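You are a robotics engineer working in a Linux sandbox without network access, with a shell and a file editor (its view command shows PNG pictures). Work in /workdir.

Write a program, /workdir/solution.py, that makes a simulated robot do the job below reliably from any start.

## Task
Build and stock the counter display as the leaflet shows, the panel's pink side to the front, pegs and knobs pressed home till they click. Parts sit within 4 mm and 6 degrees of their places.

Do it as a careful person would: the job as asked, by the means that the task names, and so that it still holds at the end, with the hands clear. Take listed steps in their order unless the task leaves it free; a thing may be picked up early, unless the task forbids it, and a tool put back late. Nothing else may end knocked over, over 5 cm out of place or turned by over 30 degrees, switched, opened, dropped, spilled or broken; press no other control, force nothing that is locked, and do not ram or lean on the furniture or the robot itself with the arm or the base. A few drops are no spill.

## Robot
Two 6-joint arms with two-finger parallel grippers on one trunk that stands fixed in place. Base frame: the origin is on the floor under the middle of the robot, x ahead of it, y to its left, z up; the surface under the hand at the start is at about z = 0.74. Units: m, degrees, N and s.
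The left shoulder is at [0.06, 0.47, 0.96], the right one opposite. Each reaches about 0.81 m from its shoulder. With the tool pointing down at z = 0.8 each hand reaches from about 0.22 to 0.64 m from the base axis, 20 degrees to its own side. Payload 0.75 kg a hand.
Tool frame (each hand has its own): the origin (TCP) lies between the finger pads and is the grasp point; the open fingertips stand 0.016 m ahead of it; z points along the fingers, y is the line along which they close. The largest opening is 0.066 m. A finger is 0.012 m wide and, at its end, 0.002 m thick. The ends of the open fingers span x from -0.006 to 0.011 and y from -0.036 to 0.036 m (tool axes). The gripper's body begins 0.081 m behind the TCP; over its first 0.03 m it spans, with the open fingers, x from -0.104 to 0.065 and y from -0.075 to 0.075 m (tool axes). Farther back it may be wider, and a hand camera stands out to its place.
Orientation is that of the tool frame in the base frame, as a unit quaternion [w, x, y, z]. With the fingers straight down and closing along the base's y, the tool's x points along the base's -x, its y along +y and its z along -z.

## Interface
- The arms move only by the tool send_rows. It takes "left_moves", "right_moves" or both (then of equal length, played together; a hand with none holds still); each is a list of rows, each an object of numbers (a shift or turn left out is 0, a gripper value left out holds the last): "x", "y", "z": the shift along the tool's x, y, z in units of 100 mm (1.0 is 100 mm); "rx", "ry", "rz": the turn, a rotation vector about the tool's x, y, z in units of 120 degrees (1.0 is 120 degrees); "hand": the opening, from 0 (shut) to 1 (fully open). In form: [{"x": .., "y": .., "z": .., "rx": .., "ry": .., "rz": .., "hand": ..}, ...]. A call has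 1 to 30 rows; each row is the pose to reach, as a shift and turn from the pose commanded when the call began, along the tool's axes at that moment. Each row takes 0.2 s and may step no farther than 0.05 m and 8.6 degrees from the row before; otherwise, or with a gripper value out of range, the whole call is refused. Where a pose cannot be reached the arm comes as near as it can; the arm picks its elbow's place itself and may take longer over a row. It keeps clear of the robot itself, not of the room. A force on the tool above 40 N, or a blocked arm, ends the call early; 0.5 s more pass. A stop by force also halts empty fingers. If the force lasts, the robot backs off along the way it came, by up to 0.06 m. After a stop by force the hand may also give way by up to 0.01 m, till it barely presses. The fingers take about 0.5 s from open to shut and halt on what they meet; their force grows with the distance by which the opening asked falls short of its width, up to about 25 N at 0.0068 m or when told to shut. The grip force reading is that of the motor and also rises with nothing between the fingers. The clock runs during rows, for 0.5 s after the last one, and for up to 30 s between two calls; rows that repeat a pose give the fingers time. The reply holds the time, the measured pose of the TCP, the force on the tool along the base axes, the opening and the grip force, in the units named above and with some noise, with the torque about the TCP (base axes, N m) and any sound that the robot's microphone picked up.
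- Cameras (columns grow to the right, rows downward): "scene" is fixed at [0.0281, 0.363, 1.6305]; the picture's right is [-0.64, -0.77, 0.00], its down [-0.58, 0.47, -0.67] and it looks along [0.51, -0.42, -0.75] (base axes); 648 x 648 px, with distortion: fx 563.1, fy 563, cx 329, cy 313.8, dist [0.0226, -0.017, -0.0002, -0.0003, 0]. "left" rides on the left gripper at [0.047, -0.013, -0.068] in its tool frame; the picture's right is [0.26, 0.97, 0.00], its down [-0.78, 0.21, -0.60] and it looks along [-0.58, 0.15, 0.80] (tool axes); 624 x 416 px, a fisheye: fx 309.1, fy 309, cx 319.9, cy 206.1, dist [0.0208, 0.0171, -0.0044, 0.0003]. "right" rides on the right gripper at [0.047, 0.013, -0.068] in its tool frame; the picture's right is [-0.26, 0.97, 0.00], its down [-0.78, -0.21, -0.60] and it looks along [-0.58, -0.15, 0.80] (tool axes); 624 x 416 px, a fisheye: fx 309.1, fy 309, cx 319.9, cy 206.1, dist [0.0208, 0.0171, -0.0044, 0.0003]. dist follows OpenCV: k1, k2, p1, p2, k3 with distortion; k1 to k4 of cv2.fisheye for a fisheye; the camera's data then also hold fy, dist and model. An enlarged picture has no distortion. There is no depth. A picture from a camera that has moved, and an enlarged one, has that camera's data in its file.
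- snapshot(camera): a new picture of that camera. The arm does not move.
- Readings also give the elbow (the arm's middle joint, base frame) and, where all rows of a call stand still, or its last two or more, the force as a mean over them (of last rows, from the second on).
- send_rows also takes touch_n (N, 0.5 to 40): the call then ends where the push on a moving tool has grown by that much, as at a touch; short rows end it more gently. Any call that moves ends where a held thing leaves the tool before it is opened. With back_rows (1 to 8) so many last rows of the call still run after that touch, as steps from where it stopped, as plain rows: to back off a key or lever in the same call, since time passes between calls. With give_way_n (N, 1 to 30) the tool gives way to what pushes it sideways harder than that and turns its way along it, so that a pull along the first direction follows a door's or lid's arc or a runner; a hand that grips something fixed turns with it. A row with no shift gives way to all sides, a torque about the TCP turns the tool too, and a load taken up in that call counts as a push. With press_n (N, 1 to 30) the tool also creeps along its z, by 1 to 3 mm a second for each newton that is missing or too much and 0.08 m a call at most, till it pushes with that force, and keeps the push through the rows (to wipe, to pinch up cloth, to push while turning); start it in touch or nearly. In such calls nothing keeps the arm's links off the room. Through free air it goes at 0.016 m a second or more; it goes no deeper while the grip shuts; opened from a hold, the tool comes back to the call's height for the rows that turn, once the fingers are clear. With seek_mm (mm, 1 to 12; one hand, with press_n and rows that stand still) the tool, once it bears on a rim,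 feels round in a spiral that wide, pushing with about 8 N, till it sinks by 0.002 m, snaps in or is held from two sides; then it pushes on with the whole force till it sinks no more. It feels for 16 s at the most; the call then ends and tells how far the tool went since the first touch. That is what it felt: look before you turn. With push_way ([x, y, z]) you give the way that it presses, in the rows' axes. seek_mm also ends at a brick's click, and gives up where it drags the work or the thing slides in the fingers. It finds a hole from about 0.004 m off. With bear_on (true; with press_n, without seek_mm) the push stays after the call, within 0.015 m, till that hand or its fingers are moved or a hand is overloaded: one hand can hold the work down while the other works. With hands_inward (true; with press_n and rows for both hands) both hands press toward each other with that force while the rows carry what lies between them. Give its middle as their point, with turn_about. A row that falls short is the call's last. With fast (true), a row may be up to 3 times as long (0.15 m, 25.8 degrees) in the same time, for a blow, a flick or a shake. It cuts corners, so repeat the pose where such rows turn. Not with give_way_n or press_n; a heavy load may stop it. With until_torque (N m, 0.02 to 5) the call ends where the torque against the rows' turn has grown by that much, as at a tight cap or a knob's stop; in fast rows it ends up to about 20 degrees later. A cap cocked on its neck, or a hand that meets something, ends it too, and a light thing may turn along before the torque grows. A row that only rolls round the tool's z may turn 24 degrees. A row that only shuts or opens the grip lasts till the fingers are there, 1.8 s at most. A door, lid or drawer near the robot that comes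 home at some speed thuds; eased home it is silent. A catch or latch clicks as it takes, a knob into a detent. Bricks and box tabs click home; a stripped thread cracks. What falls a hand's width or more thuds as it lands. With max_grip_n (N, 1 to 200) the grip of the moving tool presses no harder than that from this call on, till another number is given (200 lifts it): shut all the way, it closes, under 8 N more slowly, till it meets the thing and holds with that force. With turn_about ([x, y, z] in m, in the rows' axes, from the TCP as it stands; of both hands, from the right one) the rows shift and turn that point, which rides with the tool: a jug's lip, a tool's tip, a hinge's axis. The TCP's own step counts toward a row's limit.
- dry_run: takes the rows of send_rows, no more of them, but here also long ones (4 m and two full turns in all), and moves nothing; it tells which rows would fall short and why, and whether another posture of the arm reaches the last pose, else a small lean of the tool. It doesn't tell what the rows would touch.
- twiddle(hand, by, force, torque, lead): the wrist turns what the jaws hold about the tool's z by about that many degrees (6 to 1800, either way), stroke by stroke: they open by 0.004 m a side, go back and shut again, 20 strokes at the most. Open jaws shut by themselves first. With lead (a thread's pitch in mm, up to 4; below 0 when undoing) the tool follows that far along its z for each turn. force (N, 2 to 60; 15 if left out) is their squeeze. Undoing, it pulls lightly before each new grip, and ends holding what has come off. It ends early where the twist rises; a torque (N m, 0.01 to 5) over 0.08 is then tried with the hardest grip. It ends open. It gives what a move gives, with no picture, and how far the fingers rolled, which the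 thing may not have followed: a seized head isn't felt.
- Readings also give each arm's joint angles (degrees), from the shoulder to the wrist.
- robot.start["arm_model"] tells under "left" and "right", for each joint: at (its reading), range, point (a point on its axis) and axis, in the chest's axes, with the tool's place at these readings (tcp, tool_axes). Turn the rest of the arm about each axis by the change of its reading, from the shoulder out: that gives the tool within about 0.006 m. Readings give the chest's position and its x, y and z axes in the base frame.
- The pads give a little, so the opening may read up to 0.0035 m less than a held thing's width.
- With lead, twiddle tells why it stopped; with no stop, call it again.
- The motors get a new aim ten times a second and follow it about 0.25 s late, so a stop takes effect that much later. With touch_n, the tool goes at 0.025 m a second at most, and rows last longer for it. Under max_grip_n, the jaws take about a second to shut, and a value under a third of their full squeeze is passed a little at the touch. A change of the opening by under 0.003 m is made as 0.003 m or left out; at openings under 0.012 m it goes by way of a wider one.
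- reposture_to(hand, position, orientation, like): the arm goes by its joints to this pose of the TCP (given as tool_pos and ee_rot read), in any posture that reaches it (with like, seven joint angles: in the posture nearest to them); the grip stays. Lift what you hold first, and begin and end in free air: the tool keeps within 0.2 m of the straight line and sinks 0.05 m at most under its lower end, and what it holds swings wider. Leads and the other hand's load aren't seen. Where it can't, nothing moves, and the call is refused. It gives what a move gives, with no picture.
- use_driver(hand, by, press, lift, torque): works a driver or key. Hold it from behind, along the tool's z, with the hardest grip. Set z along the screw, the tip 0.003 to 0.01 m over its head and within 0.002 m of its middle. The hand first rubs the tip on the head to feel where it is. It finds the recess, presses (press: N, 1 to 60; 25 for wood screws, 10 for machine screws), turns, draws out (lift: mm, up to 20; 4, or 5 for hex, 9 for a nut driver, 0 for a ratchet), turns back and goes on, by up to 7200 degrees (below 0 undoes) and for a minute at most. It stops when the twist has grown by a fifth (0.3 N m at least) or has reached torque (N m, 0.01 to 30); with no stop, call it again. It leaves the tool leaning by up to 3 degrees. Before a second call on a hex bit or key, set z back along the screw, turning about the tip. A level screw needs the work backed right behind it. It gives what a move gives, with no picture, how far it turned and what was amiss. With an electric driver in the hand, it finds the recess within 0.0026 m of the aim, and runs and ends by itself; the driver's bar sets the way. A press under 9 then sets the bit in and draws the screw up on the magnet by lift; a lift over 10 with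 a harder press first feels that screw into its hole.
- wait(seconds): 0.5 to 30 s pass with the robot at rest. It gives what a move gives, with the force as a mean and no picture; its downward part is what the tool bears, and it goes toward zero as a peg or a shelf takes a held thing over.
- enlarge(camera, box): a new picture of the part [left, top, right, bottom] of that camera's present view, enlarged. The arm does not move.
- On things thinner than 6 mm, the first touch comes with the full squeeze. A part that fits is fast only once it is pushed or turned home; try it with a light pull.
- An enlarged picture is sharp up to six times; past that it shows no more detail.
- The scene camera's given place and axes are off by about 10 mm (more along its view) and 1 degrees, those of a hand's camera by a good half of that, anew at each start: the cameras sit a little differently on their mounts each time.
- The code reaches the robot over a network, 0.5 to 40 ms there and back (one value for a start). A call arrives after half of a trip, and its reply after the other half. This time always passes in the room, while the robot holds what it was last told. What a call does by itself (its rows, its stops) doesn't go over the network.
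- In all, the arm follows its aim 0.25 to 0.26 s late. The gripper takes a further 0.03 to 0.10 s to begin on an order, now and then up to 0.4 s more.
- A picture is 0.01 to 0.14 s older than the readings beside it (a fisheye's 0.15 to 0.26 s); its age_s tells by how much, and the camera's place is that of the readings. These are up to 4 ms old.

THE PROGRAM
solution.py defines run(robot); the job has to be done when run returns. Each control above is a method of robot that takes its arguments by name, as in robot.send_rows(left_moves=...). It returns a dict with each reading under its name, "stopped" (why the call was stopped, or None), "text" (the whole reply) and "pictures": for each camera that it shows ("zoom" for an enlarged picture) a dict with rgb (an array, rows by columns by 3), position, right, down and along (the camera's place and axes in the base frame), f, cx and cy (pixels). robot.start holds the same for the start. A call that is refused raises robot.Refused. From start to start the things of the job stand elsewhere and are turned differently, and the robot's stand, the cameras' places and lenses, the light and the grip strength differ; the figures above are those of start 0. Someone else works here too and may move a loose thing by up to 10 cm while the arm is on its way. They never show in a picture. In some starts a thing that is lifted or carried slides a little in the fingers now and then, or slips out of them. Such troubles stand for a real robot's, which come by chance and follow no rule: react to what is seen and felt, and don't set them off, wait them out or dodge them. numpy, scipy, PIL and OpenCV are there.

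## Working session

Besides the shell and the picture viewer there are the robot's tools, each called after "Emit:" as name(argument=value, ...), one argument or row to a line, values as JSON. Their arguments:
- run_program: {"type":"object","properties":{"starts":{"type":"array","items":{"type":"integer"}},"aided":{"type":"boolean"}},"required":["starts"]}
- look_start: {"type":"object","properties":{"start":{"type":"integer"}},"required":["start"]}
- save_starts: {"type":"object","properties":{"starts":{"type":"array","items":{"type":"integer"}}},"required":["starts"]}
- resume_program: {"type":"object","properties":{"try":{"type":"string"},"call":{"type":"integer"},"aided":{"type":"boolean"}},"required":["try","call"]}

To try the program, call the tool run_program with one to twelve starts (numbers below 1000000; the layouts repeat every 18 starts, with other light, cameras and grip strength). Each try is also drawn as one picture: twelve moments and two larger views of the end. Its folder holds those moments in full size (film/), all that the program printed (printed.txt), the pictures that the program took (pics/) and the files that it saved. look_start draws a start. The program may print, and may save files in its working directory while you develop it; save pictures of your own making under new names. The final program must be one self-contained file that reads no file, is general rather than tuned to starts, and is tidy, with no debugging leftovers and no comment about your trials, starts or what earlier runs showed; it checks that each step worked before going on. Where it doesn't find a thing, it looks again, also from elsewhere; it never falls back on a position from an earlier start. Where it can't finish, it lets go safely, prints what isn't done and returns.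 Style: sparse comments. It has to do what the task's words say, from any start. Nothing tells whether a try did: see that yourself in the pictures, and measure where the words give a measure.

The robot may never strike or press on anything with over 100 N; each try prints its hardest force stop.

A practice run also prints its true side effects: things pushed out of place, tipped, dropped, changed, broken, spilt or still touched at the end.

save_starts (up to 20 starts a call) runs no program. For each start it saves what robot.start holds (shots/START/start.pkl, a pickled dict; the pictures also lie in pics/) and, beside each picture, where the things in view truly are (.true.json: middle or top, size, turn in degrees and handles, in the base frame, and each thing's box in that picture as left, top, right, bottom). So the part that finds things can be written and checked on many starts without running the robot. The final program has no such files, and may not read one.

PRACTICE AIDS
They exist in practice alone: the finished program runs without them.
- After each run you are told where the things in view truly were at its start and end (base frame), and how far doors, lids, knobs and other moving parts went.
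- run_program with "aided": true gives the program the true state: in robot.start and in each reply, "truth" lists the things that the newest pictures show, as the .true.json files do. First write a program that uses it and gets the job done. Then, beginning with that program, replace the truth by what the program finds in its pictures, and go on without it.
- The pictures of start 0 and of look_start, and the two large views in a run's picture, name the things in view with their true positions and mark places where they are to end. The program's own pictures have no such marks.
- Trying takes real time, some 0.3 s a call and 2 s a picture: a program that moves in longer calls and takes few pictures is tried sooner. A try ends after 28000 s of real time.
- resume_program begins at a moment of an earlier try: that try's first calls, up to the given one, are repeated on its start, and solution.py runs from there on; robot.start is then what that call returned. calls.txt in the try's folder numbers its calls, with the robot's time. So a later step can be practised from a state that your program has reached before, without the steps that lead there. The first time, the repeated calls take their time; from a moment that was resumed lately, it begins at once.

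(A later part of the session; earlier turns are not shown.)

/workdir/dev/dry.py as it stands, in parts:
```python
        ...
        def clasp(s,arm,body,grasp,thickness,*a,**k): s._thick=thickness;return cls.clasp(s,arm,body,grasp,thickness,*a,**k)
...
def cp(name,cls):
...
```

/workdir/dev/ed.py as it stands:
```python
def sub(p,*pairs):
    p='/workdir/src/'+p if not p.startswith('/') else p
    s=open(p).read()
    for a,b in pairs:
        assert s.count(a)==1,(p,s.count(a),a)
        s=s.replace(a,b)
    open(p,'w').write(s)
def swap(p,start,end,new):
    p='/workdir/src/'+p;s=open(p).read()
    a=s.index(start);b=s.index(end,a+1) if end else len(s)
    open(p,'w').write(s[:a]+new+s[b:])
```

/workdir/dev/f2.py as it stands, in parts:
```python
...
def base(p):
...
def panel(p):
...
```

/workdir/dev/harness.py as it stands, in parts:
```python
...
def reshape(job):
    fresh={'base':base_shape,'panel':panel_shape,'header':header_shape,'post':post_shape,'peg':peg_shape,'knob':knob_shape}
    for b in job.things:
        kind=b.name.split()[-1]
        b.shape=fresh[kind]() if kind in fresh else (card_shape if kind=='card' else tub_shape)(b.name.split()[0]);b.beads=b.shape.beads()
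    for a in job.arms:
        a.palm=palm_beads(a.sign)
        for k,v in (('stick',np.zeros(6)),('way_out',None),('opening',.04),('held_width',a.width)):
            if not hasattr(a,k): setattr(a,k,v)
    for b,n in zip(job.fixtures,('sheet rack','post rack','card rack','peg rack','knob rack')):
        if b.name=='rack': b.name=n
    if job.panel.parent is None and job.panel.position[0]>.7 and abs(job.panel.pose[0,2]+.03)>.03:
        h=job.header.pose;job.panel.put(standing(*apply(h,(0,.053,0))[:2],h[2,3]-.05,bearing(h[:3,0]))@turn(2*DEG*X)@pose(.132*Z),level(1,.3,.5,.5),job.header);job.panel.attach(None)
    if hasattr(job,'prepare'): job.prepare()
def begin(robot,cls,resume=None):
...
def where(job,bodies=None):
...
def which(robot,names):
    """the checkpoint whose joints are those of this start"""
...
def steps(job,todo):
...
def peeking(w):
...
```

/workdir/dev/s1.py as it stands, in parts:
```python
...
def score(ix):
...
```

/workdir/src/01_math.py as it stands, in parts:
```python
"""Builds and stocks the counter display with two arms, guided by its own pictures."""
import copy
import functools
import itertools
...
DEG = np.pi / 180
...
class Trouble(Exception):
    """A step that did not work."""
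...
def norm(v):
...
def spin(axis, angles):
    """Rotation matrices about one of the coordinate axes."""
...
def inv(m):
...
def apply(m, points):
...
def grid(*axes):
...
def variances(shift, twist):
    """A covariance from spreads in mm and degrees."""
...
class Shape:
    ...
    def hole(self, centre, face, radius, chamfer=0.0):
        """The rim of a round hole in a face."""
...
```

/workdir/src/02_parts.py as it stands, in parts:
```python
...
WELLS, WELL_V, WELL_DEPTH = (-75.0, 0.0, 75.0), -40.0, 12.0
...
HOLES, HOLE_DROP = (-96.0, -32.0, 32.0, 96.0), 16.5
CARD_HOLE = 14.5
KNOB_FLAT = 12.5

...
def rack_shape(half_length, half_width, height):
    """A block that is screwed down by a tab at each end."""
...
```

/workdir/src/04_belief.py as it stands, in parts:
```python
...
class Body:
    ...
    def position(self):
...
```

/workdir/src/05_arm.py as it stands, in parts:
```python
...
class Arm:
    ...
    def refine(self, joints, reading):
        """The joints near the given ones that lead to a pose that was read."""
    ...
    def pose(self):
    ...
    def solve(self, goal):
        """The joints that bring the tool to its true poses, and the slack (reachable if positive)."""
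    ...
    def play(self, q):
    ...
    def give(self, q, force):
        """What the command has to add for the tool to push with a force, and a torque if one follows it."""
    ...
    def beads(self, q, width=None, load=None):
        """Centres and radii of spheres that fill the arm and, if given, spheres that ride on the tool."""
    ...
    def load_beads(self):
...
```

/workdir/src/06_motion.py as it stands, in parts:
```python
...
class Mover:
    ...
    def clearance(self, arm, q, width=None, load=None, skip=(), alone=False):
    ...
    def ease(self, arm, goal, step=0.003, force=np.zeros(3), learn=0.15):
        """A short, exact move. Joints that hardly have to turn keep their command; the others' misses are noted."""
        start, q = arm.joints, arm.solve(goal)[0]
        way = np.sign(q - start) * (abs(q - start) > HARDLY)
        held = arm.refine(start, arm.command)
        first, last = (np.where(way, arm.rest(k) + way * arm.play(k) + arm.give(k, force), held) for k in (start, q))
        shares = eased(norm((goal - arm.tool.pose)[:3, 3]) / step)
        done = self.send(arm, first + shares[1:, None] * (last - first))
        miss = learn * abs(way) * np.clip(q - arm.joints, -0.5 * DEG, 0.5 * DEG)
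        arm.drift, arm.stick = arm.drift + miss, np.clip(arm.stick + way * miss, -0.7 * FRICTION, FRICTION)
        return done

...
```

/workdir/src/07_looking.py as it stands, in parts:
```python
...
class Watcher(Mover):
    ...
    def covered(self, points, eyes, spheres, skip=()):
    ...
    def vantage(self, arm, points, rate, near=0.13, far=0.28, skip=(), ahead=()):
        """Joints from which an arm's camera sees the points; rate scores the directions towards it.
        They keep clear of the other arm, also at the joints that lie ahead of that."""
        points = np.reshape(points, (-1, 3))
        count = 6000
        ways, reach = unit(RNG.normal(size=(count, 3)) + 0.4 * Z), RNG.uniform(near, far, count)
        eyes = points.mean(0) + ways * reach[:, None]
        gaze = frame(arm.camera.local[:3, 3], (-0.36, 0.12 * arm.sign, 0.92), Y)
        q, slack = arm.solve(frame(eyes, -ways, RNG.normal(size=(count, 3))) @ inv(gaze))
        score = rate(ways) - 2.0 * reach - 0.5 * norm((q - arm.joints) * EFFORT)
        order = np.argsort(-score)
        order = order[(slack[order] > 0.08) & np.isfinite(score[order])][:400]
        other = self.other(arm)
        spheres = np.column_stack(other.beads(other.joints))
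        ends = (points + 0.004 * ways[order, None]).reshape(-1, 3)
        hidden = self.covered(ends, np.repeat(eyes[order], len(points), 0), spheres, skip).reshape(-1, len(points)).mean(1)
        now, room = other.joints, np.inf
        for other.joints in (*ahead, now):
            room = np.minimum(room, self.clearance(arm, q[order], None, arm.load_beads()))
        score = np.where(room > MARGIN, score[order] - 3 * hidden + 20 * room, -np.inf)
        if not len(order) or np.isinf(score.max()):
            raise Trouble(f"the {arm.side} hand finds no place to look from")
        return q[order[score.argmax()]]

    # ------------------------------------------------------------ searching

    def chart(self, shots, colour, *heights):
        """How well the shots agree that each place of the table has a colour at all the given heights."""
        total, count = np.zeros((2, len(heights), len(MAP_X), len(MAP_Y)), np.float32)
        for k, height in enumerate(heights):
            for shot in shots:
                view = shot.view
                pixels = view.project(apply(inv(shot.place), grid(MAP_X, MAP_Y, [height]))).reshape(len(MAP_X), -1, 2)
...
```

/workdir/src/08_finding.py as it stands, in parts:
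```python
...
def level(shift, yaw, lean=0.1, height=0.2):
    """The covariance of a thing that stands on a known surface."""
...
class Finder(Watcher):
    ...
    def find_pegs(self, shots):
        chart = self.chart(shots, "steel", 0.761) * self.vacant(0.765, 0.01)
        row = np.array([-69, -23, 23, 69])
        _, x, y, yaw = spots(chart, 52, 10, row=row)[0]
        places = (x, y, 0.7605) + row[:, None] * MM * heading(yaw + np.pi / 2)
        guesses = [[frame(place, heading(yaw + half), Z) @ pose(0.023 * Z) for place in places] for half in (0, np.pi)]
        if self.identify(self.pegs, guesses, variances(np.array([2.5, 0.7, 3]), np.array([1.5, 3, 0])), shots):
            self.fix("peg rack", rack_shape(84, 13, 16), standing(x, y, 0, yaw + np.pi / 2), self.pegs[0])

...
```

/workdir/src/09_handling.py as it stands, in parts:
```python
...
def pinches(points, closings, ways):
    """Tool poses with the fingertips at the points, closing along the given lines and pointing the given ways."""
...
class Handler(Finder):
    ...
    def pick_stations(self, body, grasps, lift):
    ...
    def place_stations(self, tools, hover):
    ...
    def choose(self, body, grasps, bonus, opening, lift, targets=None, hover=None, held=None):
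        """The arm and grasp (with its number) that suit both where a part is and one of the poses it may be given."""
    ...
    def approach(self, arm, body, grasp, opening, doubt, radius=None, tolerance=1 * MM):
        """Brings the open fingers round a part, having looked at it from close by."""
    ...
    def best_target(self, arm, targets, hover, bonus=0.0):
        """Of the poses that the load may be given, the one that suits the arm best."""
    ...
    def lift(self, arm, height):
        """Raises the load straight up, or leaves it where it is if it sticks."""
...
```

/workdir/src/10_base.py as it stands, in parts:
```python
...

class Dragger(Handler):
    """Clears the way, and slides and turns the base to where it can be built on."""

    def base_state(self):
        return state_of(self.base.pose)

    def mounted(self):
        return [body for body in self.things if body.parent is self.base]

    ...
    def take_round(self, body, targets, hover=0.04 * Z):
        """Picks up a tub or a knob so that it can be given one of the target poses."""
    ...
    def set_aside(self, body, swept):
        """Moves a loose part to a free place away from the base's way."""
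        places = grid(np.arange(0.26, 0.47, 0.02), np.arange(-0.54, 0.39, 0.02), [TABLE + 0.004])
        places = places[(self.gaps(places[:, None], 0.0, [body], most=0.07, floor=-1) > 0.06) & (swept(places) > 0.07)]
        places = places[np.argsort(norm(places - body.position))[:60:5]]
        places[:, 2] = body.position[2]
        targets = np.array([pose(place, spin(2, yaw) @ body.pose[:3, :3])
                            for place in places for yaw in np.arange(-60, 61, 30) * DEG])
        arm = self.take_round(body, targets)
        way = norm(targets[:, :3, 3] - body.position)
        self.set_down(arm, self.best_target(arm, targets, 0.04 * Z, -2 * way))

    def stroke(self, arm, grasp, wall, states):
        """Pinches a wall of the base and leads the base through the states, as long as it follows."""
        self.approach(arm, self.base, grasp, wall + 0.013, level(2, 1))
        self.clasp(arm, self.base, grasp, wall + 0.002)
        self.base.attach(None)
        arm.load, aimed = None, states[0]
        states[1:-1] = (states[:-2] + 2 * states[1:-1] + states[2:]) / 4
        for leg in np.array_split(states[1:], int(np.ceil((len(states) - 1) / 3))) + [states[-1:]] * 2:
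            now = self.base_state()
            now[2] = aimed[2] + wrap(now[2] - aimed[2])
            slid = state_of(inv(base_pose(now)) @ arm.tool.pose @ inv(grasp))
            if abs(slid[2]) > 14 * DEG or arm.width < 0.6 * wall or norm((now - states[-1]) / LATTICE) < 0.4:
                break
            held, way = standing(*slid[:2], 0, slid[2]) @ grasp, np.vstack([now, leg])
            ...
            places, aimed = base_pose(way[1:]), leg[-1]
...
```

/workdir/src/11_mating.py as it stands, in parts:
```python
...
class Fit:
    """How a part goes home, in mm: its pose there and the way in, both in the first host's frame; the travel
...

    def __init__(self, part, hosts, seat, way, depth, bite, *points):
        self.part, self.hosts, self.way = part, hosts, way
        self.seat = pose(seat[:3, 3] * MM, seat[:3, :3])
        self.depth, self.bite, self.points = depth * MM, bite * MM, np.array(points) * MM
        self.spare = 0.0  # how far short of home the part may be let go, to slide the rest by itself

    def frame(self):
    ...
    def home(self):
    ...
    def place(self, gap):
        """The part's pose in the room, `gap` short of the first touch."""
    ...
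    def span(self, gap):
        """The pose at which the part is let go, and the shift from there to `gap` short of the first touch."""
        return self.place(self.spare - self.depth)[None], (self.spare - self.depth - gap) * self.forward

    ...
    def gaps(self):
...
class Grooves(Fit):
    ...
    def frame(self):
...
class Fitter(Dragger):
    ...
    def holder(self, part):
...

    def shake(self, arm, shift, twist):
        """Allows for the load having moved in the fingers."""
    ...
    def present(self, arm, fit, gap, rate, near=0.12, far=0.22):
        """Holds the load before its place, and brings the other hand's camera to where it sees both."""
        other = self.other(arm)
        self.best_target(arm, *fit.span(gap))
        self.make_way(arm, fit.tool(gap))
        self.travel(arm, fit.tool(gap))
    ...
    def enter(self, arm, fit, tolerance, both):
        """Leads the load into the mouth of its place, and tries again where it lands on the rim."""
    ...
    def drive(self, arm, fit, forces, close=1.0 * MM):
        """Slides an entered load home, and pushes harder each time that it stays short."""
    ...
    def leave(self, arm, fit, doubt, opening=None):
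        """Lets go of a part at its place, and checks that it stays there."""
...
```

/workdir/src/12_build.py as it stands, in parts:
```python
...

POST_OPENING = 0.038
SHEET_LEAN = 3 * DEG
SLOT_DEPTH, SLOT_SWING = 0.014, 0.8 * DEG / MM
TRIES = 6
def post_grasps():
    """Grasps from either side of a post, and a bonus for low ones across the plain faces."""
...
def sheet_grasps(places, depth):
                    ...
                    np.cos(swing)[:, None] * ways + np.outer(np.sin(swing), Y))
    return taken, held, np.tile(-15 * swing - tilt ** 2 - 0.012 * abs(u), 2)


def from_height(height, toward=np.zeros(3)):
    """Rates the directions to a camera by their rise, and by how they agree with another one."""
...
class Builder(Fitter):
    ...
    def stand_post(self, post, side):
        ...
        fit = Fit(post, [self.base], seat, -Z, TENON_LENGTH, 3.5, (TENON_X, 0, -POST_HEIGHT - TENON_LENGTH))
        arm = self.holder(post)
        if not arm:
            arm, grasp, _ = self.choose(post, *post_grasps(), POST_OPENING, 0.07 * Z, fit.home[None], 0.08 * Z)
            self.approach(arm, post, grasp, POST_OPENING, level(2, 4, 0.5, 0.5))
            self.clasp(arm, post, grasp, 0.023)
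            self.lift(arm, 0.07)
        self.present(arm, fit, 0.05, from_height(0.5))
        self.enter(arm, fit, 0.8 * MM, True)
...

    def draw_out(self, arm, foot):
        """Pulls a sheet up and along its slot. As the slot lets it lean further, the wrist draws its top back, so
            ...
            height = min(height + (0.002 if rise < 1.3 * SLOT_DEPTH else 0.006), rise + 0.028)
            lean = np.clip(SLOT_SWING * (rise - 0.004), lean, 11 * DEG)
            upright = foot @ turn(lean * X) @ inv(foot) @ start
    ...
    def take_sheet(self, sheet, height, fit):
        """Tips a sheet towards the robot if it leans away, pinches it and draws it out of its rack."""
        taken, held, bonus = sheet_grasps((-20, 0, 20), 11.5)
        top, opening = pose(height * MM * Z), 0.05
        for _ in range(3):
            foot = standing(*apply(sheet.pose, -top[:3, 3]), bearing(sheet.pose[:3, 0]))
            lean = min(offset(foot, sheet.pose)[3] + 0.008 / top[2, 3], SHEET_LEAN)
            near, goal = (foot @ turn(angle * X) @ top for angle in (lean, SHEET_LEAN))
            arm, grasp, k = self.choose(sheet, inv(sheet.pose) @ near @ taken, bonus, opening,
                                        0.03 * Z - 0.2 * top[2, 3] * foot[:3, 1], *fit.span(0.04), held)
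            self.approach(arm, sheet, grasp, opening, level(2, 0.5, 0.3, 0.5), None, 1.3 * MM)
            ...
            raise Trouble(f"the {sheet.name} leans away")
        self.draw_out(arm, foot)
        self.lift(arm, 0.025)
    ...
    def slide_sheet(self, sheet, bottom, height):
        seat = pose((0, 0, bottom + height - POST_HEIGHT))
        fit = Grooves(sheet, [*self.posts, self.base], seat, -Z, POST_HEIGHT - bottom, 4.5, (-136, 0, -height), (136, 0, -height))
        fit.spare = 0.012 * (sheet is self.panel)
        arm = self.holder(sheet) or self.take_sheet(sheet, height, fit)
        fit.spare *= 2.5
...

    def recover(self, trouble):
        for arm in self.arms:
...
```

```bash
cd /workdir/dev; cat > /tmp/e.py <<'EOF'
from ed import *
sub('06_motion.py',('''        held = arm.refine(start, arm.command)
        first, last = (np.where(way, arm.rest(k) + way * arm.play(k) + arm.give(k, force), held) for k in (start, q))
''','''        first, last = (np.where(way.astype(bool) | force.any(), arm.rest(k) + way * arm.play(k) + arm.give(k, force),
                                arm.refine(start, arm.command)) for k in (start, q))
'''))
sub('11_mating.py',('''    def __init__(self, part, hosts, seat, way, depth, bite, *points):
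''','''    def __init__(self, part, hosts, seat, way, depth, bite, *points, rolls=(0,), spare=0.0):
'''),('''        self.spare = 0.0  # how far short of home the part may be let go, to slide the rest by itself
''','''        self.rolls = pose(rotation=spin(2, np.array(rolls) * DEG))  # the turns about its own axis that make no odds
        self.spare = spare  # how far short of home it may be let go, to slide the rest by itself
'''),('''"""The pose at which the part is let go, and the shift from there to `gap` short of the first touch."""
        return self.place(self.spare - self.depth)[None],''','''"""The poses at which the part may be let go, and the shift from there to `gap` short of the first touch."""
        return self.place(self.spare - self.depth) @ self.rolls,'''),
('''        self.best_target(arm, *fit.span(gap))
''','''        fit.seat[:3, :3] = (inv(fit.frame()) @ self.best_target(arm, *fit.span(gap)))[:3, :3]
'''),
('''    def shake(self''','''    def fetch(self, fit, grasps, bonus, opening, thickness, lift, gap, doubt, radius=None):
        """Takes a part up in a way that suits its place, unless it is in a hand already."""
        part, arm = fit.part, self.holder(fit.part)
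        if not arm:
            arm, grasp, _ = self.choose(part, grasps, bonus, opening, lift * Z, *fit.span(gap))
            self.approach(arm, part, grasp, opening, doubt, radius)
            self.clasp(arm, part, grasp, thickness)
            self.lift(arm, lift)
        return arm

    def shake(self'''))
sub('12_build.py',('''        arm = self.holder(post)
        if not arm:
            arm, grasp, _ = self.choose(post, *post_grasps(), POST_OPENING, 0.07 * Z, fit.home[None], 0.08 * Z)
            self.approach(arm, post, grasp, POST_OPENING, level(2, 4, 0.5, 0.5))
            self.clasp(arm, post, grasp, 0.023)
            self.lift(arm, 0.07)
''','''        arm = self.fetch(fit, *post_grasps(), 0.038, 0.023, 0.07, 0.054, level(2, 4, 0.5, 0.5))
'''),('POST_OPENING = 0.038\nSHEET_LEAN = 3 * DEG\n',''),
('def draw_out(self, arm, foot):','def draw_out(self, arm, foot, most):'),('lean, 11 * DEG)','lean, most)'),
('''        top, opening = pose(height * MM * Z), 0.05
''','''        top, opening = pose(height * MM * Z), 0.05
        rest, most = (3 * DEG, 11 * DEG) if sheet is self.panel else (-1 * DEG, 0)
'''),('0.008 / top[2, 3], SHEET_LEAN)','0.008 / top[2, 3], rest)'),('(lean, SHEET_LEAN)','(lean, rest)'),('self.draw_out(arm, foot)','self.draw_out(arm, foot, most)'),
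('- 0.012 * abs(u)','- 0.04 * abs(u)'),('(-20, 0, 20), 11.5)','(-20, -10, 0, 10, 20), 11.5)'),
('''def from_height''','''def peg_grasps():
    """Fingers across the rod, right behind the collar and leaning towards it."""
    tilt = np.arange(30, 61, 5) * DEG
    points = np.outer(5 * np.sin(tilt) - 4.5, Y) - np.outer(4.5 + 5 * np.cos(tilt), Z)
    return pinches(points * MM, X, np.outer(np.sin(tilt), Z) - np.outer(np.cos(tilt), Y)), np.tile(-3 * (tilt - 0.7) ** 2, 2)


def card_grasps():
    """Pinches on a card's faces, beside its hole."""
    side, tilt = grid((-1, 1), np.arange(-10, 56, 5) * DEG).T
    ways = -np.outer(side * np.sin(tilt), X) - np.outer(np.cos(tilt), Z)
    return pinches((np.outer(side, 16 * X) + 3 * Z) * MM, Y, ways), np.tile(-tilt ** 2, 2)


def from_height'''),
('''    def recover(self''','''    def plant_peg(self, peg, u):
        fit = Fit(peg, [self.panel], frame((u, -2.5, -HOLE_DROP), Y, Z), Y, STUB, 2.5, (0, 0, STUB), rolls=range(-60, 61, 15))
        arm = self.fetch(fit, *peg_grasps(), 0.028, 0.0095, 0.03, 0.02, variances(1.5, np.array([1, 2, 0])), 0.04)
        self.present(arm, fit, 0.02, from_height(0.25, self.base.pose[:3, :3] @ (-2, -2, 0)))
        self.enter(arm, fit, 0.6 * MM, True)
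        self.drive(arm, fit, (3, 6, 9, 12, 15))
        self.leave(arm, fit, variances(0.2, 0.5))

    def hang_card(self, card, peg, u):
        seat = pose((u, -2.5 - CARD_OUT, -HOLE_DROP))
        fit = Fit(card, [self.panel, peg], seat, Y, 53 - CARD_OUT, 9, (0, 0, 0))
        arm = self.fetch(fit, *card_grasps(), 0.026, 0.002, 0.035, 0.02, level(1.5, 2, 2, 0.5), 0.05)
        self.present(arm, fit, 0.02, from_height(0.25, self.base.pose[:3, :3] @ (-1.5, -2.5, 0)))
        self.enter(arm, fit, 0.9 * MM, False)
        fit.seat[2, 3] -= 2.5 * MM
        self.drive(arm, fit, (0, 0, 1), 2.5 * MM)
        self.leave(arm, fit, variances(1, 3), 0.016)

    def place_tub(self, tub, u):
        fit = Fit(tub, [self.base], pose((u, WELL_V, TUB_HEIGHT - WELL_DEPTH)), -Z, WELL_DEPTH, 4, (0, 0, -TUB_HEIGHT),
                  rolls=range(0, 360, 20))
        arm = self.holder(tub) or self.take_round(tub, *fit.span(0.03))
        self.present(arm, fit, 0.02, from_height(0.7, -self.base.pose[:3, 1]))
        self.enter(arm, fit, 0.9 * MM, False)
        self.drive(arm, fit, (1, 3), 1.5 * MM)
        self.leave(arm, fit, variances(0.7, 0.5))

    def recover(self'''))
sub('02_parts.py',('CARD_HOLE = 14.5\n','CARD_HOLE, CARD_OUT = 14.5, 24.0\nSTUB, TUB_HEIGHT = 7.7, 42.0\n'))
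EOF
PYTHONPATH=. python3 /tmp/e.py; cat > t6.py <<'EOF'
from dry import *
for n in ('051_start7/panel','042_start16/panel'):
    w=cp(n,Builder);w.draw_out=lambda *a:None
    def go(f,*a):
        t0=time.time()
        try: f(*a);print('ok',round(time.time()-t0,1),[np.round(a.joints/DEG).tolist() for a in w.arms])
        except Trouble as e: print('TROUBLE',e)
    for p,u in zip(w.pegs,HOLES): go(w.plant_peg,p,u)
    for c,p,u in zip(w.cards,w.pegs,HOLES): go(w.hang_card,c,p,u)
    go(w.slide_sheet,w.header,132,50)
    for t,u in zip(w.tubs,WELLS): go(w.place_tub,t,u)
EOF
timeout 550 python3 t6.py
```

```text
TROUBLE no way to hold the peg
TROUBLE no way to hold the peg
TROUBLE no way to hold the peg
TROUBLE no way to hold the peg
GRASP red card right [16.0 0.0 3.0] z [-0.34 0.00 -0.94] x [0.94 0.00 -0.34] -1.41
ok 1.6 [[43.0, -8.0, 152.0, 146.0, 30.0, -143.0], [-54.0, 46.0, 42.0, -13.0, 78.0, 39.0]]
GRASP yellow card right [16.0 0.0 3.0] z [-0.17 0.00 -0.98] x [0.98 0.00 -0.17] -1.27
ok 1.6 [[43.0, 3.0, 143.0, 138.0, 41.0, -102.0], [-53.0, 41.0, 49.0, -7.0, 84.0, 39.0]]
GRASP blue card right [16.0 0.0 3.0] z [-0.09 0.00 -1.00] x [-1.00 0.00 0.09] -1.34
ok 1.4 [[52.0, 7.0, 125.0, 111.0, 20.0, -96.0], [-49.0, 31.0, 66.0, -4.0, 80.0, -137.0]]
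GRASP purple card right [-16.0 0.0 3.0] z [0.00 0.00 -1.00] x [1.00 0.00 0.00] -1.23
ok 2.5 [[72.0, 15.0, 119.0, -122.0, 22.0, 117.0], [-49.0, 31.0, 66.0, -1.0, 84.0, 42.0]]
GRASP header left [-1.1 4.3 -10.0] z [0.55 0.33 -0.77] x [-0.81 -0.02 -0.59] -5.75
ok 2.8 [[43.0, 25.0, 75.0, 33.0, 58.0, -54.0], [-69.0, 0.0, 111.0, 52.0, 35.0, -76.0]]
GRASP black tub right [0.0 -0.1 -18.0] z [0.17 0.02 -0.98] x [0.98 0.10 0.18] 0.53
TROUBLE the left hand finds no place to look from
TROUBLE no way to hold the orange tub
GRASP green tub left [-0.0 -0.2 -18.0] z [0.32 -0.11 -0.94] x [0.89 -0.29 0.34] 0.35
TROUBLE the right hand finds no place to look from
TROUBLE no way to hold the peg
TROUBLE no way to hold the peg
TROUBLE no way to hold the peg
TROUBLE no way to hold the peg
GRASP red card right [16.0 0.0 3.0] z [-0.34 0.00 -0.94] x [0.94 0.00 -0.34] -1.48
ok 1.3 [[42.0, -5.0, 147.0, 127.0, 28.0, -148.0], [-53.0, 45.0, 43.0, -13.0, 77.0, 34.0]]
GRASP yellow card right [16.0 0.0 3.0] z [-0.17 0.00 -0.98] x [0.98 0.00 -0.17] -1.26
ok 1.2 [[40.0, 30.0, 137.0, 138.0, 81.0, -81.0], [-52.0, 40.0, 51.0, -8.0, 83.0, 34.0]]
GRASP blue card right [16.0 0.0 3.0] z [-0.17 0.00 -0.98] x [-0.98 0.00 0.17] -1.43
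ok 1.2 [[51.0, 11.0, 131.0, 130.0, 33.0, -128.0], [-47.0, 26.0, 74.0, -8.0, 73.0, -139.0]]
GRASP purple card right [-16.0 0.0 3.0] z [0.00 0.00 -1.00] x [1.00 0.00 0.00] -1.22
ok 1.8 [[57.0, 21.0, 119.0, 140.0, 35.0, -103.0], [-49.0, 30.0, 68.0, -2.0, 84.0, 37.0]]
GRASP header left [-0.7 4.2 -10.4] z [0.45 0.26 -0.86] x [0.88 0.03 0.47] -4.79
ok 2.2 [[46.0, 31.0, 62.0, 19.0, 69.0, 128.0], [-69.0, 3.0, 106.0, 47.0, 42.0, -62.0]]
GRASP black tub left [-0.1 0.1 -18.0] z [-0.09 0.15 -0.98] x [-0.49 0.85 0.18] 0.59
TROUBLE the right hand finds no place to look from
GRASP orange tub right [-0.0 0.0 -18.0] z [-0.15 -0.09 -0.98] x [-0.85 -0.49 0.17] 0.41
TROUBLE the left hand finds no place to look from
TROUBLE no way to hold the green tub
```

```bash
cd /workdir/dev; cat > /tmp/e.py <<'EOF'
from ed import *
swap('07_looking.py','        order = np.argsort(-score)\n','    # ------------------------------------------------------------ searching','''        order = np.argsort(-score)
        order = order[(slack[order] > 0.08) & np.isfinite(score[order])]
        other = self.other(arm)
        now, spheres, best = other.joints, np.column_stack(other.beads(other.joints)), (-np.inf, None)
        for some in np.array_split(order, np.arange(250, len(order), 250)) if len(order) else ():
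            if score[some[0]] + 1 < best[0]:
                break
            ends = (points + 0.004 * ways[some, None]).reshape(-1, 3)
            hidden = self.covered(ends, np.repeat(eyes[some], len(points), 0), spheres, skip).reshape(-1, len(points))
            room = np.inf
            for other.joints in (*ahead, now):
                room = np.minimum(room, self.clearance(arm, q[some], None, arm.load_beads()))
            rated = np.where(room > MARGIN, score[some] - 3 * hidden.mean(1) + 20 * room, -np.inf)
            best = max(best, (rated.max(), q[some[rated.argmax()]]), key=lambda choice: choice[0])
        if best[1] is None:
            raise Trouble(f"the {arm.side} hand finds no place to look from")
        return best[1]

''')
sub('08_finding.py',('rack_shape(84, 13, 16)','rack_shape(84, 13, 12)'))
sub('harness.py' if 0 else '/workdir/dev/harness.py',("        if b.name=='rack': b.name=n\n","        if b.name=='rack': b.name=n\n        if b.name=='peg rack': b.shape=rack_shape(84,13,12)\n"))
sub('12_build.py',('- 0.04 * abs(u)','- 0.02 * abs(u)'),('''4.5, (-136, 0, -height), (136, 0, -height))
        fit.spare = 0.012 * (sheet is self.panel)
''','''4.5,
                      (-136, 0, -height), (136, 0, -height), spare=0.012)
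'''),('from_height(0.7, -self.base.pose[:3, 1]))','from_height(0.5, -self.base.pose[:3, 1]), 0.14, 0.28)'))
EOF
PYTHONPATH=. python3 /tmp/e.py; timeout 550 python3 t6.py | cut -c1-150
```

```text
TROUBLE no way to hold the peg
GRASP peg right [0.0 -1.3 -8.3] z [0.00 -0.77 0.64] x [0.00 0.64 0.77] -1.1
ok 2.0 [[43.0, 0.0, 135.0, 124.0, 20.0, -153.0], [-68.0, 27.0, 86.0, 45.0, 47.0, 81.0]]
GRASP peg right [0.0 -1.0 -8.0] z [0.00 -0.71 0.71] x [0.00 0.71 0.71] -0.72
ok 2.6 [[67.0, 17.0, 127.0, -132.0, 43.0, 51.0], [-67.0, 18.0, 104.0, 60.0, 42.0, 66.0]]
GRASP peg right [0.0 -0.7 -7.7] z [0.00 -0.64 0.77] x [0.00 0.77 0.64] -0.67
ok 2.2 [[52.0, 17.0, 104.0, 59.0, 17.0, -70.0], [-65.0, 11.0, 120.0, 76.0, 40.0, 50.0]]
GRASP red card right [16.0 0.0 3.0] z [-0.34 0.00 -0.94] x [0.94 0.00 -0.34] -1.41
ok 2.1 [[24.0, 16.0, 152.0, 129.0, 78.0, -76.0], [-54.0, 46.0, 42.0, -13.0, 78.0, 39.0]]
GRASP yellow card right [16.0 0.0 3.0] z [-0.17 0.00 -0.98] x [0.98 0.00 -0.17] -1.27
ok 1.6 [[42.0, 4.0, 142.0, 134.0, 43.0, -92.0], [-53.0, 41.0, 49.0, -7.0, 84.0, 39.0]]
GRASP blue card right [16.0 0.0 3.0] z [-0.09 0.00 -1.00] x [-1.00 0.00 0.09] -1.34
ok 1.5 [[58.0, 4.0, 131.0, 153.0, 15.0, -147.0], [-49.0, 31.0, 66.0, -4.0, 80.0, -137.0]]
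GRASP purple card right [-16.0 0.0 3.0] z [0.00 0.00 -1.00] x [1.00 0.00 0.00] -1.23
ok 3.1 [[78.0, 23.0, 116.0, -116.0, 41.0, 89.0], [-49.0, 31.0, 66.0, -1.0, 84.0, 42.0]]
GRASP header left [-20.7 3.9 -10.1] z [0.44 0.30 -0.85] x [0.88 0.02 0.47] -5.61
ok 2.7 [[43.0, 25.0, 71.0, 24.0, 65.0, 132.0], [-76.0, 9.0, 97.0, 50.0, 59.0, -51.0]]
GRASP black tub right [0.0 -0.1 -18.0] z [0.33 -0.11 -0.94] x [0.89 -0.29 0.34] 0.44
ok 4.7 [[74.0, -12.0, 145.0, -54.0, 19.0, 79.0], [-72.0, 45.0, 65.0, 19.0, 62.0, 114.0]]
GRASP orange tub right [-0.0 0.1 -18.0] z [-0.25 -0.22 -0.94] x [-0.70 -0.63 0.34] 0.35
ok 5.3 [[83.0, 11.0, 121.0, -56.0, 35.0, 87.0], [-68.0, 32.0, 89.0, 21.0, 51.0, 113.0]]
GRASP green tub left [-0.0 -0.2 -18.0] z [0.32 -0.11 -0.94] x [0.89 -0.29 0.34] 0.1
ok 4.9 [[71.0, 54.0, 47.0, -16.0, 72.0, -107.0], [-9.0, 15.0, 139.0, -81.0, 69.0, 54.0]]
GRASP peg right [0.0 -1.3 -8.3] z [0.00 -0.77 0.64] x [0.00 0.64 0.77] -1.01
ok 1.9 [[23.0, 15.0, 143.0, 120.0, 67.0, -90.0], [-69.0, 33.0, 81.0, 50.0, 39.0, 62.0]]
GRASP peg right [0.0 -1.0 -8.0] z [0.00 -0.71 0.71] x [0.00 0.71 0.71] -0.66
ok 2.0 [[41.0, 5.0, 127.0, 94.0, 29.0, -82.0], [-69.0, 24.0, 99.0, 68.0, 37.0, 43.0]]
GRASP peg right [0.0 -1.3 -8.3] z [0.00 -0.77 0.64] x [0.00 -0.64 -0.77] -0.86
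ok 2.0 [[52.0, 14.0, 105.0, 27.0, 19.0, -95.0], [-64.0, 18.0, 101.0, 48.0, 44.0, -106.0]]
GRASP peg right [0.0 -1.0 -8.0] z [0.00 -0.71 0.71] x [0.00 -0.71 -0.71] -0.56
ok 2.3 [[74.0, 26.0, 114.0, -133.0, 45.0, 27.0], [-63.0, 9.0, 117.0, 63.0, 40.0, -120.0]]
GRASP red card right [16.0 0.0 3.0] z [-0.34 0.00 -0.94] x [0.94 0.00 -0.34] -1.48
ok 2.5 [[58.0, -11.0, 149.0, -154.0, 18.0, 107.0], [-53.0, 45.0, 43.0, -13.0, 77.0, 34.0]]
GRASP yellow card right [16.0 0.0 3.0] z [-0.17 0.00 -0.98] x [0.98 0.00 -0.17] -1.26
ok 1.7 [[40.0, 8.0, 143.0, 129.0, 51.0, -107.0], [-52.0, 40.0, 51.0, -8.0, 83.0, 34.0]]
GRASP blue card right [16.0 0.0 3.0] z [-0.17 0.00 -0.98] x [-0.98 0.00 0.17] -1.43
ok 1.9 [[51.0, 27.0, 136.0, 151.0, 73.0, -78.0], [-47.0, 26.0, 74.0, -8.0, 73.0, -139.0]]
GRASP purple card right [-16.0 0.0 3.0] z [0.00 0.00 -1.00] x [1.00 0.00 0.00] -1.22
ok 2.7 [[76.0, 21.0, 111.0, -109.0, 29.0, 61.0], [-49.0, 30.0, 68.0, -2.0, 84.0, 37.0]]
GRASP header left [-0.7 4.2 -10.4] z [0.45 0.26 -0.86] x [0.88 0.03 0.47] -4.79
ok 2.7 [[46.0, 31.0, 62.0, 19.0, 69.0, 128.0], [-63.0, -2.0, 115.0, 54.0, 23.0, -113.0]]
GRASP black tub left [-0.1 0.1 -18.0] z [-0.11 0.33 -0.94] x [0.29 -0.89 -0.35] 0.49
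ok 4.4 [[65.0, 24.0, 102.0, -24.0, 41.0, 53.0], [-85.0, 22.0, 101.0, 47.0, 43.0, -114.0]]
GRASP orange tub right [-0.0 0.0 -18.0] z [-0.26 -0.23 -0.94] x [-0.70 -0.63 0.34] 0.32
ok 4.9 [[35.0, 14.0, 134.0, 95.0, 49.0, -73.0], [-68.0, 33.0, 88.0, 21.0, 53.0, 107.0]]
GRASP green tub right [0.0 0.0 -18.0] z [0.28 -0.20 -0.94] x [-0.76 0.55 -0.34] 0.49
ok 4.3 [[62.0, 11.0, 117.0, 13.0, 17.0, -51.0], [-65.0, 26.0, 99.0, 23.0, 53.0, -90.0]]
```

```bash
cd /workdir/dev; cat > /tmp/e.py <<'EOF'
from ed import *
sub('10_base.py',('''    def stroke(self''','''    def choose_with_room(self, part, grasps, bonus, opening, lift, *rest):
        """Chooses a grasp, and first moves loose parts aside if they leave none."""
        with contextlib.suppress(Trouble):
            return self.choose(part, grasps, bonus, opening, lift, *rest)
        loose = [body for body in self.tubs + self.knobs if body.known and not body.parent and body is not part]
        with hidden(loose):
            arm, grasp, _ = self.choose(part, grasps, bonus, opening, lift, *rest)
        centres, radii = arm.beads(arm.solve(self.pick_stations(part, grasp, lift))[0], opening)

        def swept(points):
            return np.min([cdist(points + 0.02 * Z, station) - radii for station in centres], (0, 2))

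        for body in loose:
            if swept(body.position[None] - 0.03 * Z)[0] < 0.035:
                self.set_aside(body, swept)
        return self.choose(part, grasps, bonus, opening, lift, *rest)

    def stroke(self'''),
('''class Dragger''','''@contextlib.contextmanager
def hidden(bodies):
    """Leaves the bodies out of what is known of the room for a while."""
    for body in bodies:
        body.known = False
    try:
        yield
    finally:
        for body in bodies:
            body.known = True


class Dragger'''),
('''        places = places[(self.gaps(places[:, None], 0.0, [body], most=0.07, floor=-1) > 0.06) & (swept(places) > 0.07)]
        places = places[np.argsort(norm(places - body.position))[:60:5]]
''','''        places = places[(self.gaps(places[:, None], 0.0, [body], most=0.07, floor=-1) > 0.06) & (swept(places) > 0.07)]
        before_pegs = np.array([apply(peg.pose, -0.13 * Z) for peg in self.pegs])
        places = places[np.argsort(norm(places - body.position) + 0.3 * (cdist(places, before_pegs).min(1) < 0.07))[:60:5]]
'''))
sub('01_math.py',('import copy\n','import contextlib\nimport copy\n'))
sub('07_looking.py',('''            hidden = self.covered(ends, np.repeat(eyes[some], len(points), 0), spheres, skip).reshape(-1, len(points))
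''','''            unseen = self.covered(ends, np.repeat(eyes[some], len(points), 0), spheres, skip).reshape(-1, len(points))
'''),('3 * hidden.mean(1)','3 * unseen.mean(1)'))
sub('11_mating.py',('self.choose(part, grasps','self.choose_with_room(part, grasps'))
sub('12_build.py',('(-1 * DEG, 0)','(1 * DEG, 0)'),('self.choose(sheet, inv(sheet.pose) @ near @ taken, bonus, opening,\n                                        0.03','self.choose_with_room(sheet, inv(sheet.pose) @ near @ taken, bonus, opening,\n                                                  0.03'))
EOF
PYTHONPATH=. python3 /tmp/e.py; sed -i 's/^for n in (.*/for n in ("051_start7\/panel",):/' t6.py; timeout 550 python3 t6.py | cut -c1-150 | head -8
cat > ../solution.py <<'EOF'
import sys; sys.path.insert(0,'/workdir/dev')
from harness import *
def run(robot):
    w=begin(robot,Builder,which(robot,['051_start7/panel','042_start16/panel']));peeking(w)
    lib.TRIES=1;steps(w,[('peg%d'%k,w.plant_peg,w.pegs[k],HOLES[k]) for k in range(4)])
EOF
```

```text
TROUBLE no way to hold the peg
GRASP peg right [0.0 -1.3 -8.3] z [0.00 -0.77 0.64] x [0.00 0.64 0.77] -1.1
ok 2.2 [[43.0, 0.0, 135.0, 124.0, 20.0, -153.0], [-68.0, 27.0, 86.0, 45.0, 47.0, 81.0]]
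GRASP peg right [0.0 -1.0 -8.0] z [0.00 -0.71 0.71] x [0.00 0.71 0.71] -0.72
ok 2.6 [[67.0, 17.0, 127.0, -132.0, 43.0, 51.0], [-67.0, 18.0, 104.0, 60.0, 42.0, 66.0]]
GRASP peg right [0.0 -0.7 -7.7] z [0.00 -0.64 0.77] x [0.00 0.77 0.64] -0.67
ok 2.0 [[52.0, 17.0, 104.0, 59.0, 17.0, -70.0], [-65.0, 11.0, 120.0, 76.0, 40.0, 50.0]]
GRASP red card right [16.0 0.0 3.0] z [-0.34 0.00 -0.94] x [0.94 0.00 -0.34] -1.41
```

```bash
cd /workdir/dev; cat > t7.py <<'EOF'
from dry import *
w=cp('051_start7/panel',Builder);a=w.right;peg=w.pegs[0]
print(peg.pose.round(3),w.panel.pose.round(3),[np.round(x.joints/DEG) for x in w.arms])
g,b=peg_grasps()
fit = Fit(peg, [w.panel], frame((-96, -2.5, -HOLE_DROP), Y, Z), Y, STUB, 2.5, (0, 0, STUB), rolls=range(-90, 91, 15))
t,h=fit.span(.02)
st=w.place_stations(t[:,None]@g,h);q,s=a.solve(st)
room=w.clearance(a,q.reshape(-1,6),.028,None,[peg],True).reshape(s.shape)
np.set_printoptions(linewidth=200,suppress=True)
print((s.min(-1)*100).round().astype(int));print((room.min(-1)*1000).round().astype(int))
q,s=a.solve(w.pick_stations(peg,g,.03*Z));print(s.min(-1).round(2));print((w.clearance(a,q.reshape(-1,6),.028,None,[peg],True).reshape(s.shape).min(-1)*1000).round())
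EOF
python3 t7.py
```

```text
[[ 0.042  0.021  0.999  0.489]
 [ 0.999 -0.001 -0.042 -0.47 ]
 [-0.     1.    -0.021  0.761]
 [ 0.     0.     0.     1.   ]] [[ 0.034  0.999  0.003  0.408]
 [-0.999  0.034 -0.    -0.008]
 [-0.    -0.003  1.     0.907]
 [ 0.     0.     0.     1.   ]] [array([ 40.,  25.,  86.,  46.,  48., -68.]), array([-77.,   3., 105.,  52.,  49., -94.])]
[[-333 -306 -277 -247 -214 -181 -147 -322 -294 -265 -234 -201 -167 -132]
 [-316 -289 -261 -231 -200 -168 -135 -305 -278 -249 -219 -187 -155 -121]
 [-281 -256 -229 -201 -172 -142 -111 -271 -245 -218 -189 -160 -129  -99]
 [-231 -207 -182 -157 -130 -104  -77 -222 -197 -172 -146 -120  -93  -66]
 [-167 -145 -123 -100  -78  -55  -33 -158 -136 -114  -91  -69  -47  -25]
 [ -91  -71  -52  -34  -16   -3    5  -83  -64  -45  -27   -9    2    7]
 [  -6    8   19   22   23   24   23    1   14   20   23   23   23   23]
 [  38   40   40   40   39   37   34   39   40   40   39   38   36   33]
 [  39   39   42   46   48   45   41   39   40   42   47   46   43   39]
 [   1    8   17    9    3   -1   -3    2    9   19   30   41   46   42]
 [ -27   14   23   33   26   19   14  -18   16   24   34   44   46   42]
 [ -24  -16    5   24   41   44   40  -25  -12    8   27   44   42   39]
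 [ -22  -21   -5   11   26   36   34  -25  -18   -2   14   29   35   33]]
[[ 22  22  24  22  21  20  18  25  24  23  22  20  19  17]
 [ 19  20  27  34  32  27  22  45  42  38  35  30  24  20]
 [ 14  15  23  30  29  24  19  42  43  37  31  26  21  16]
 [ 12   9  16  24  23  19  15  42  36  31  26  21  17  12]
 [ 26  29  25  20  16  12   9  32  27  22  18  14  11   8]
 [ 21  17  13  10   7   5   5  20  15  12   8   6   5   5]
 [  3   5   5   5   5   5   5   5   5   5   5   5   5   5]
 [  5   5   5   5   5   5   5   5   5   5   5   5   5   5]
 [  5   5   5   5   5   5   5   5   5   5   5   5   5   5]
 [  5   5   5   5   5   5   5   5   5   5   5   5   5   5]
 [  5   5   5   5   5   5   5   5   5   5   5   5   5   5]
 [ -3  -2  -1   5   5   5   5  -2   5   5   5   5   5   5]
 [-16 -17  -4   5   5   5   5  -2   5   5   5   5   5   5]]
[-0.13 -0.1  -0.16 -0.18 -0.19 -0.2  -0.2  -0.12 -0.11 -0.16 -0.18 -0.19 -0.19 -0.2 ]
[  5.   5.   5.   5.   5.   4.   4.   5.   5.   5.   5.   5.  -2. -15.]
```

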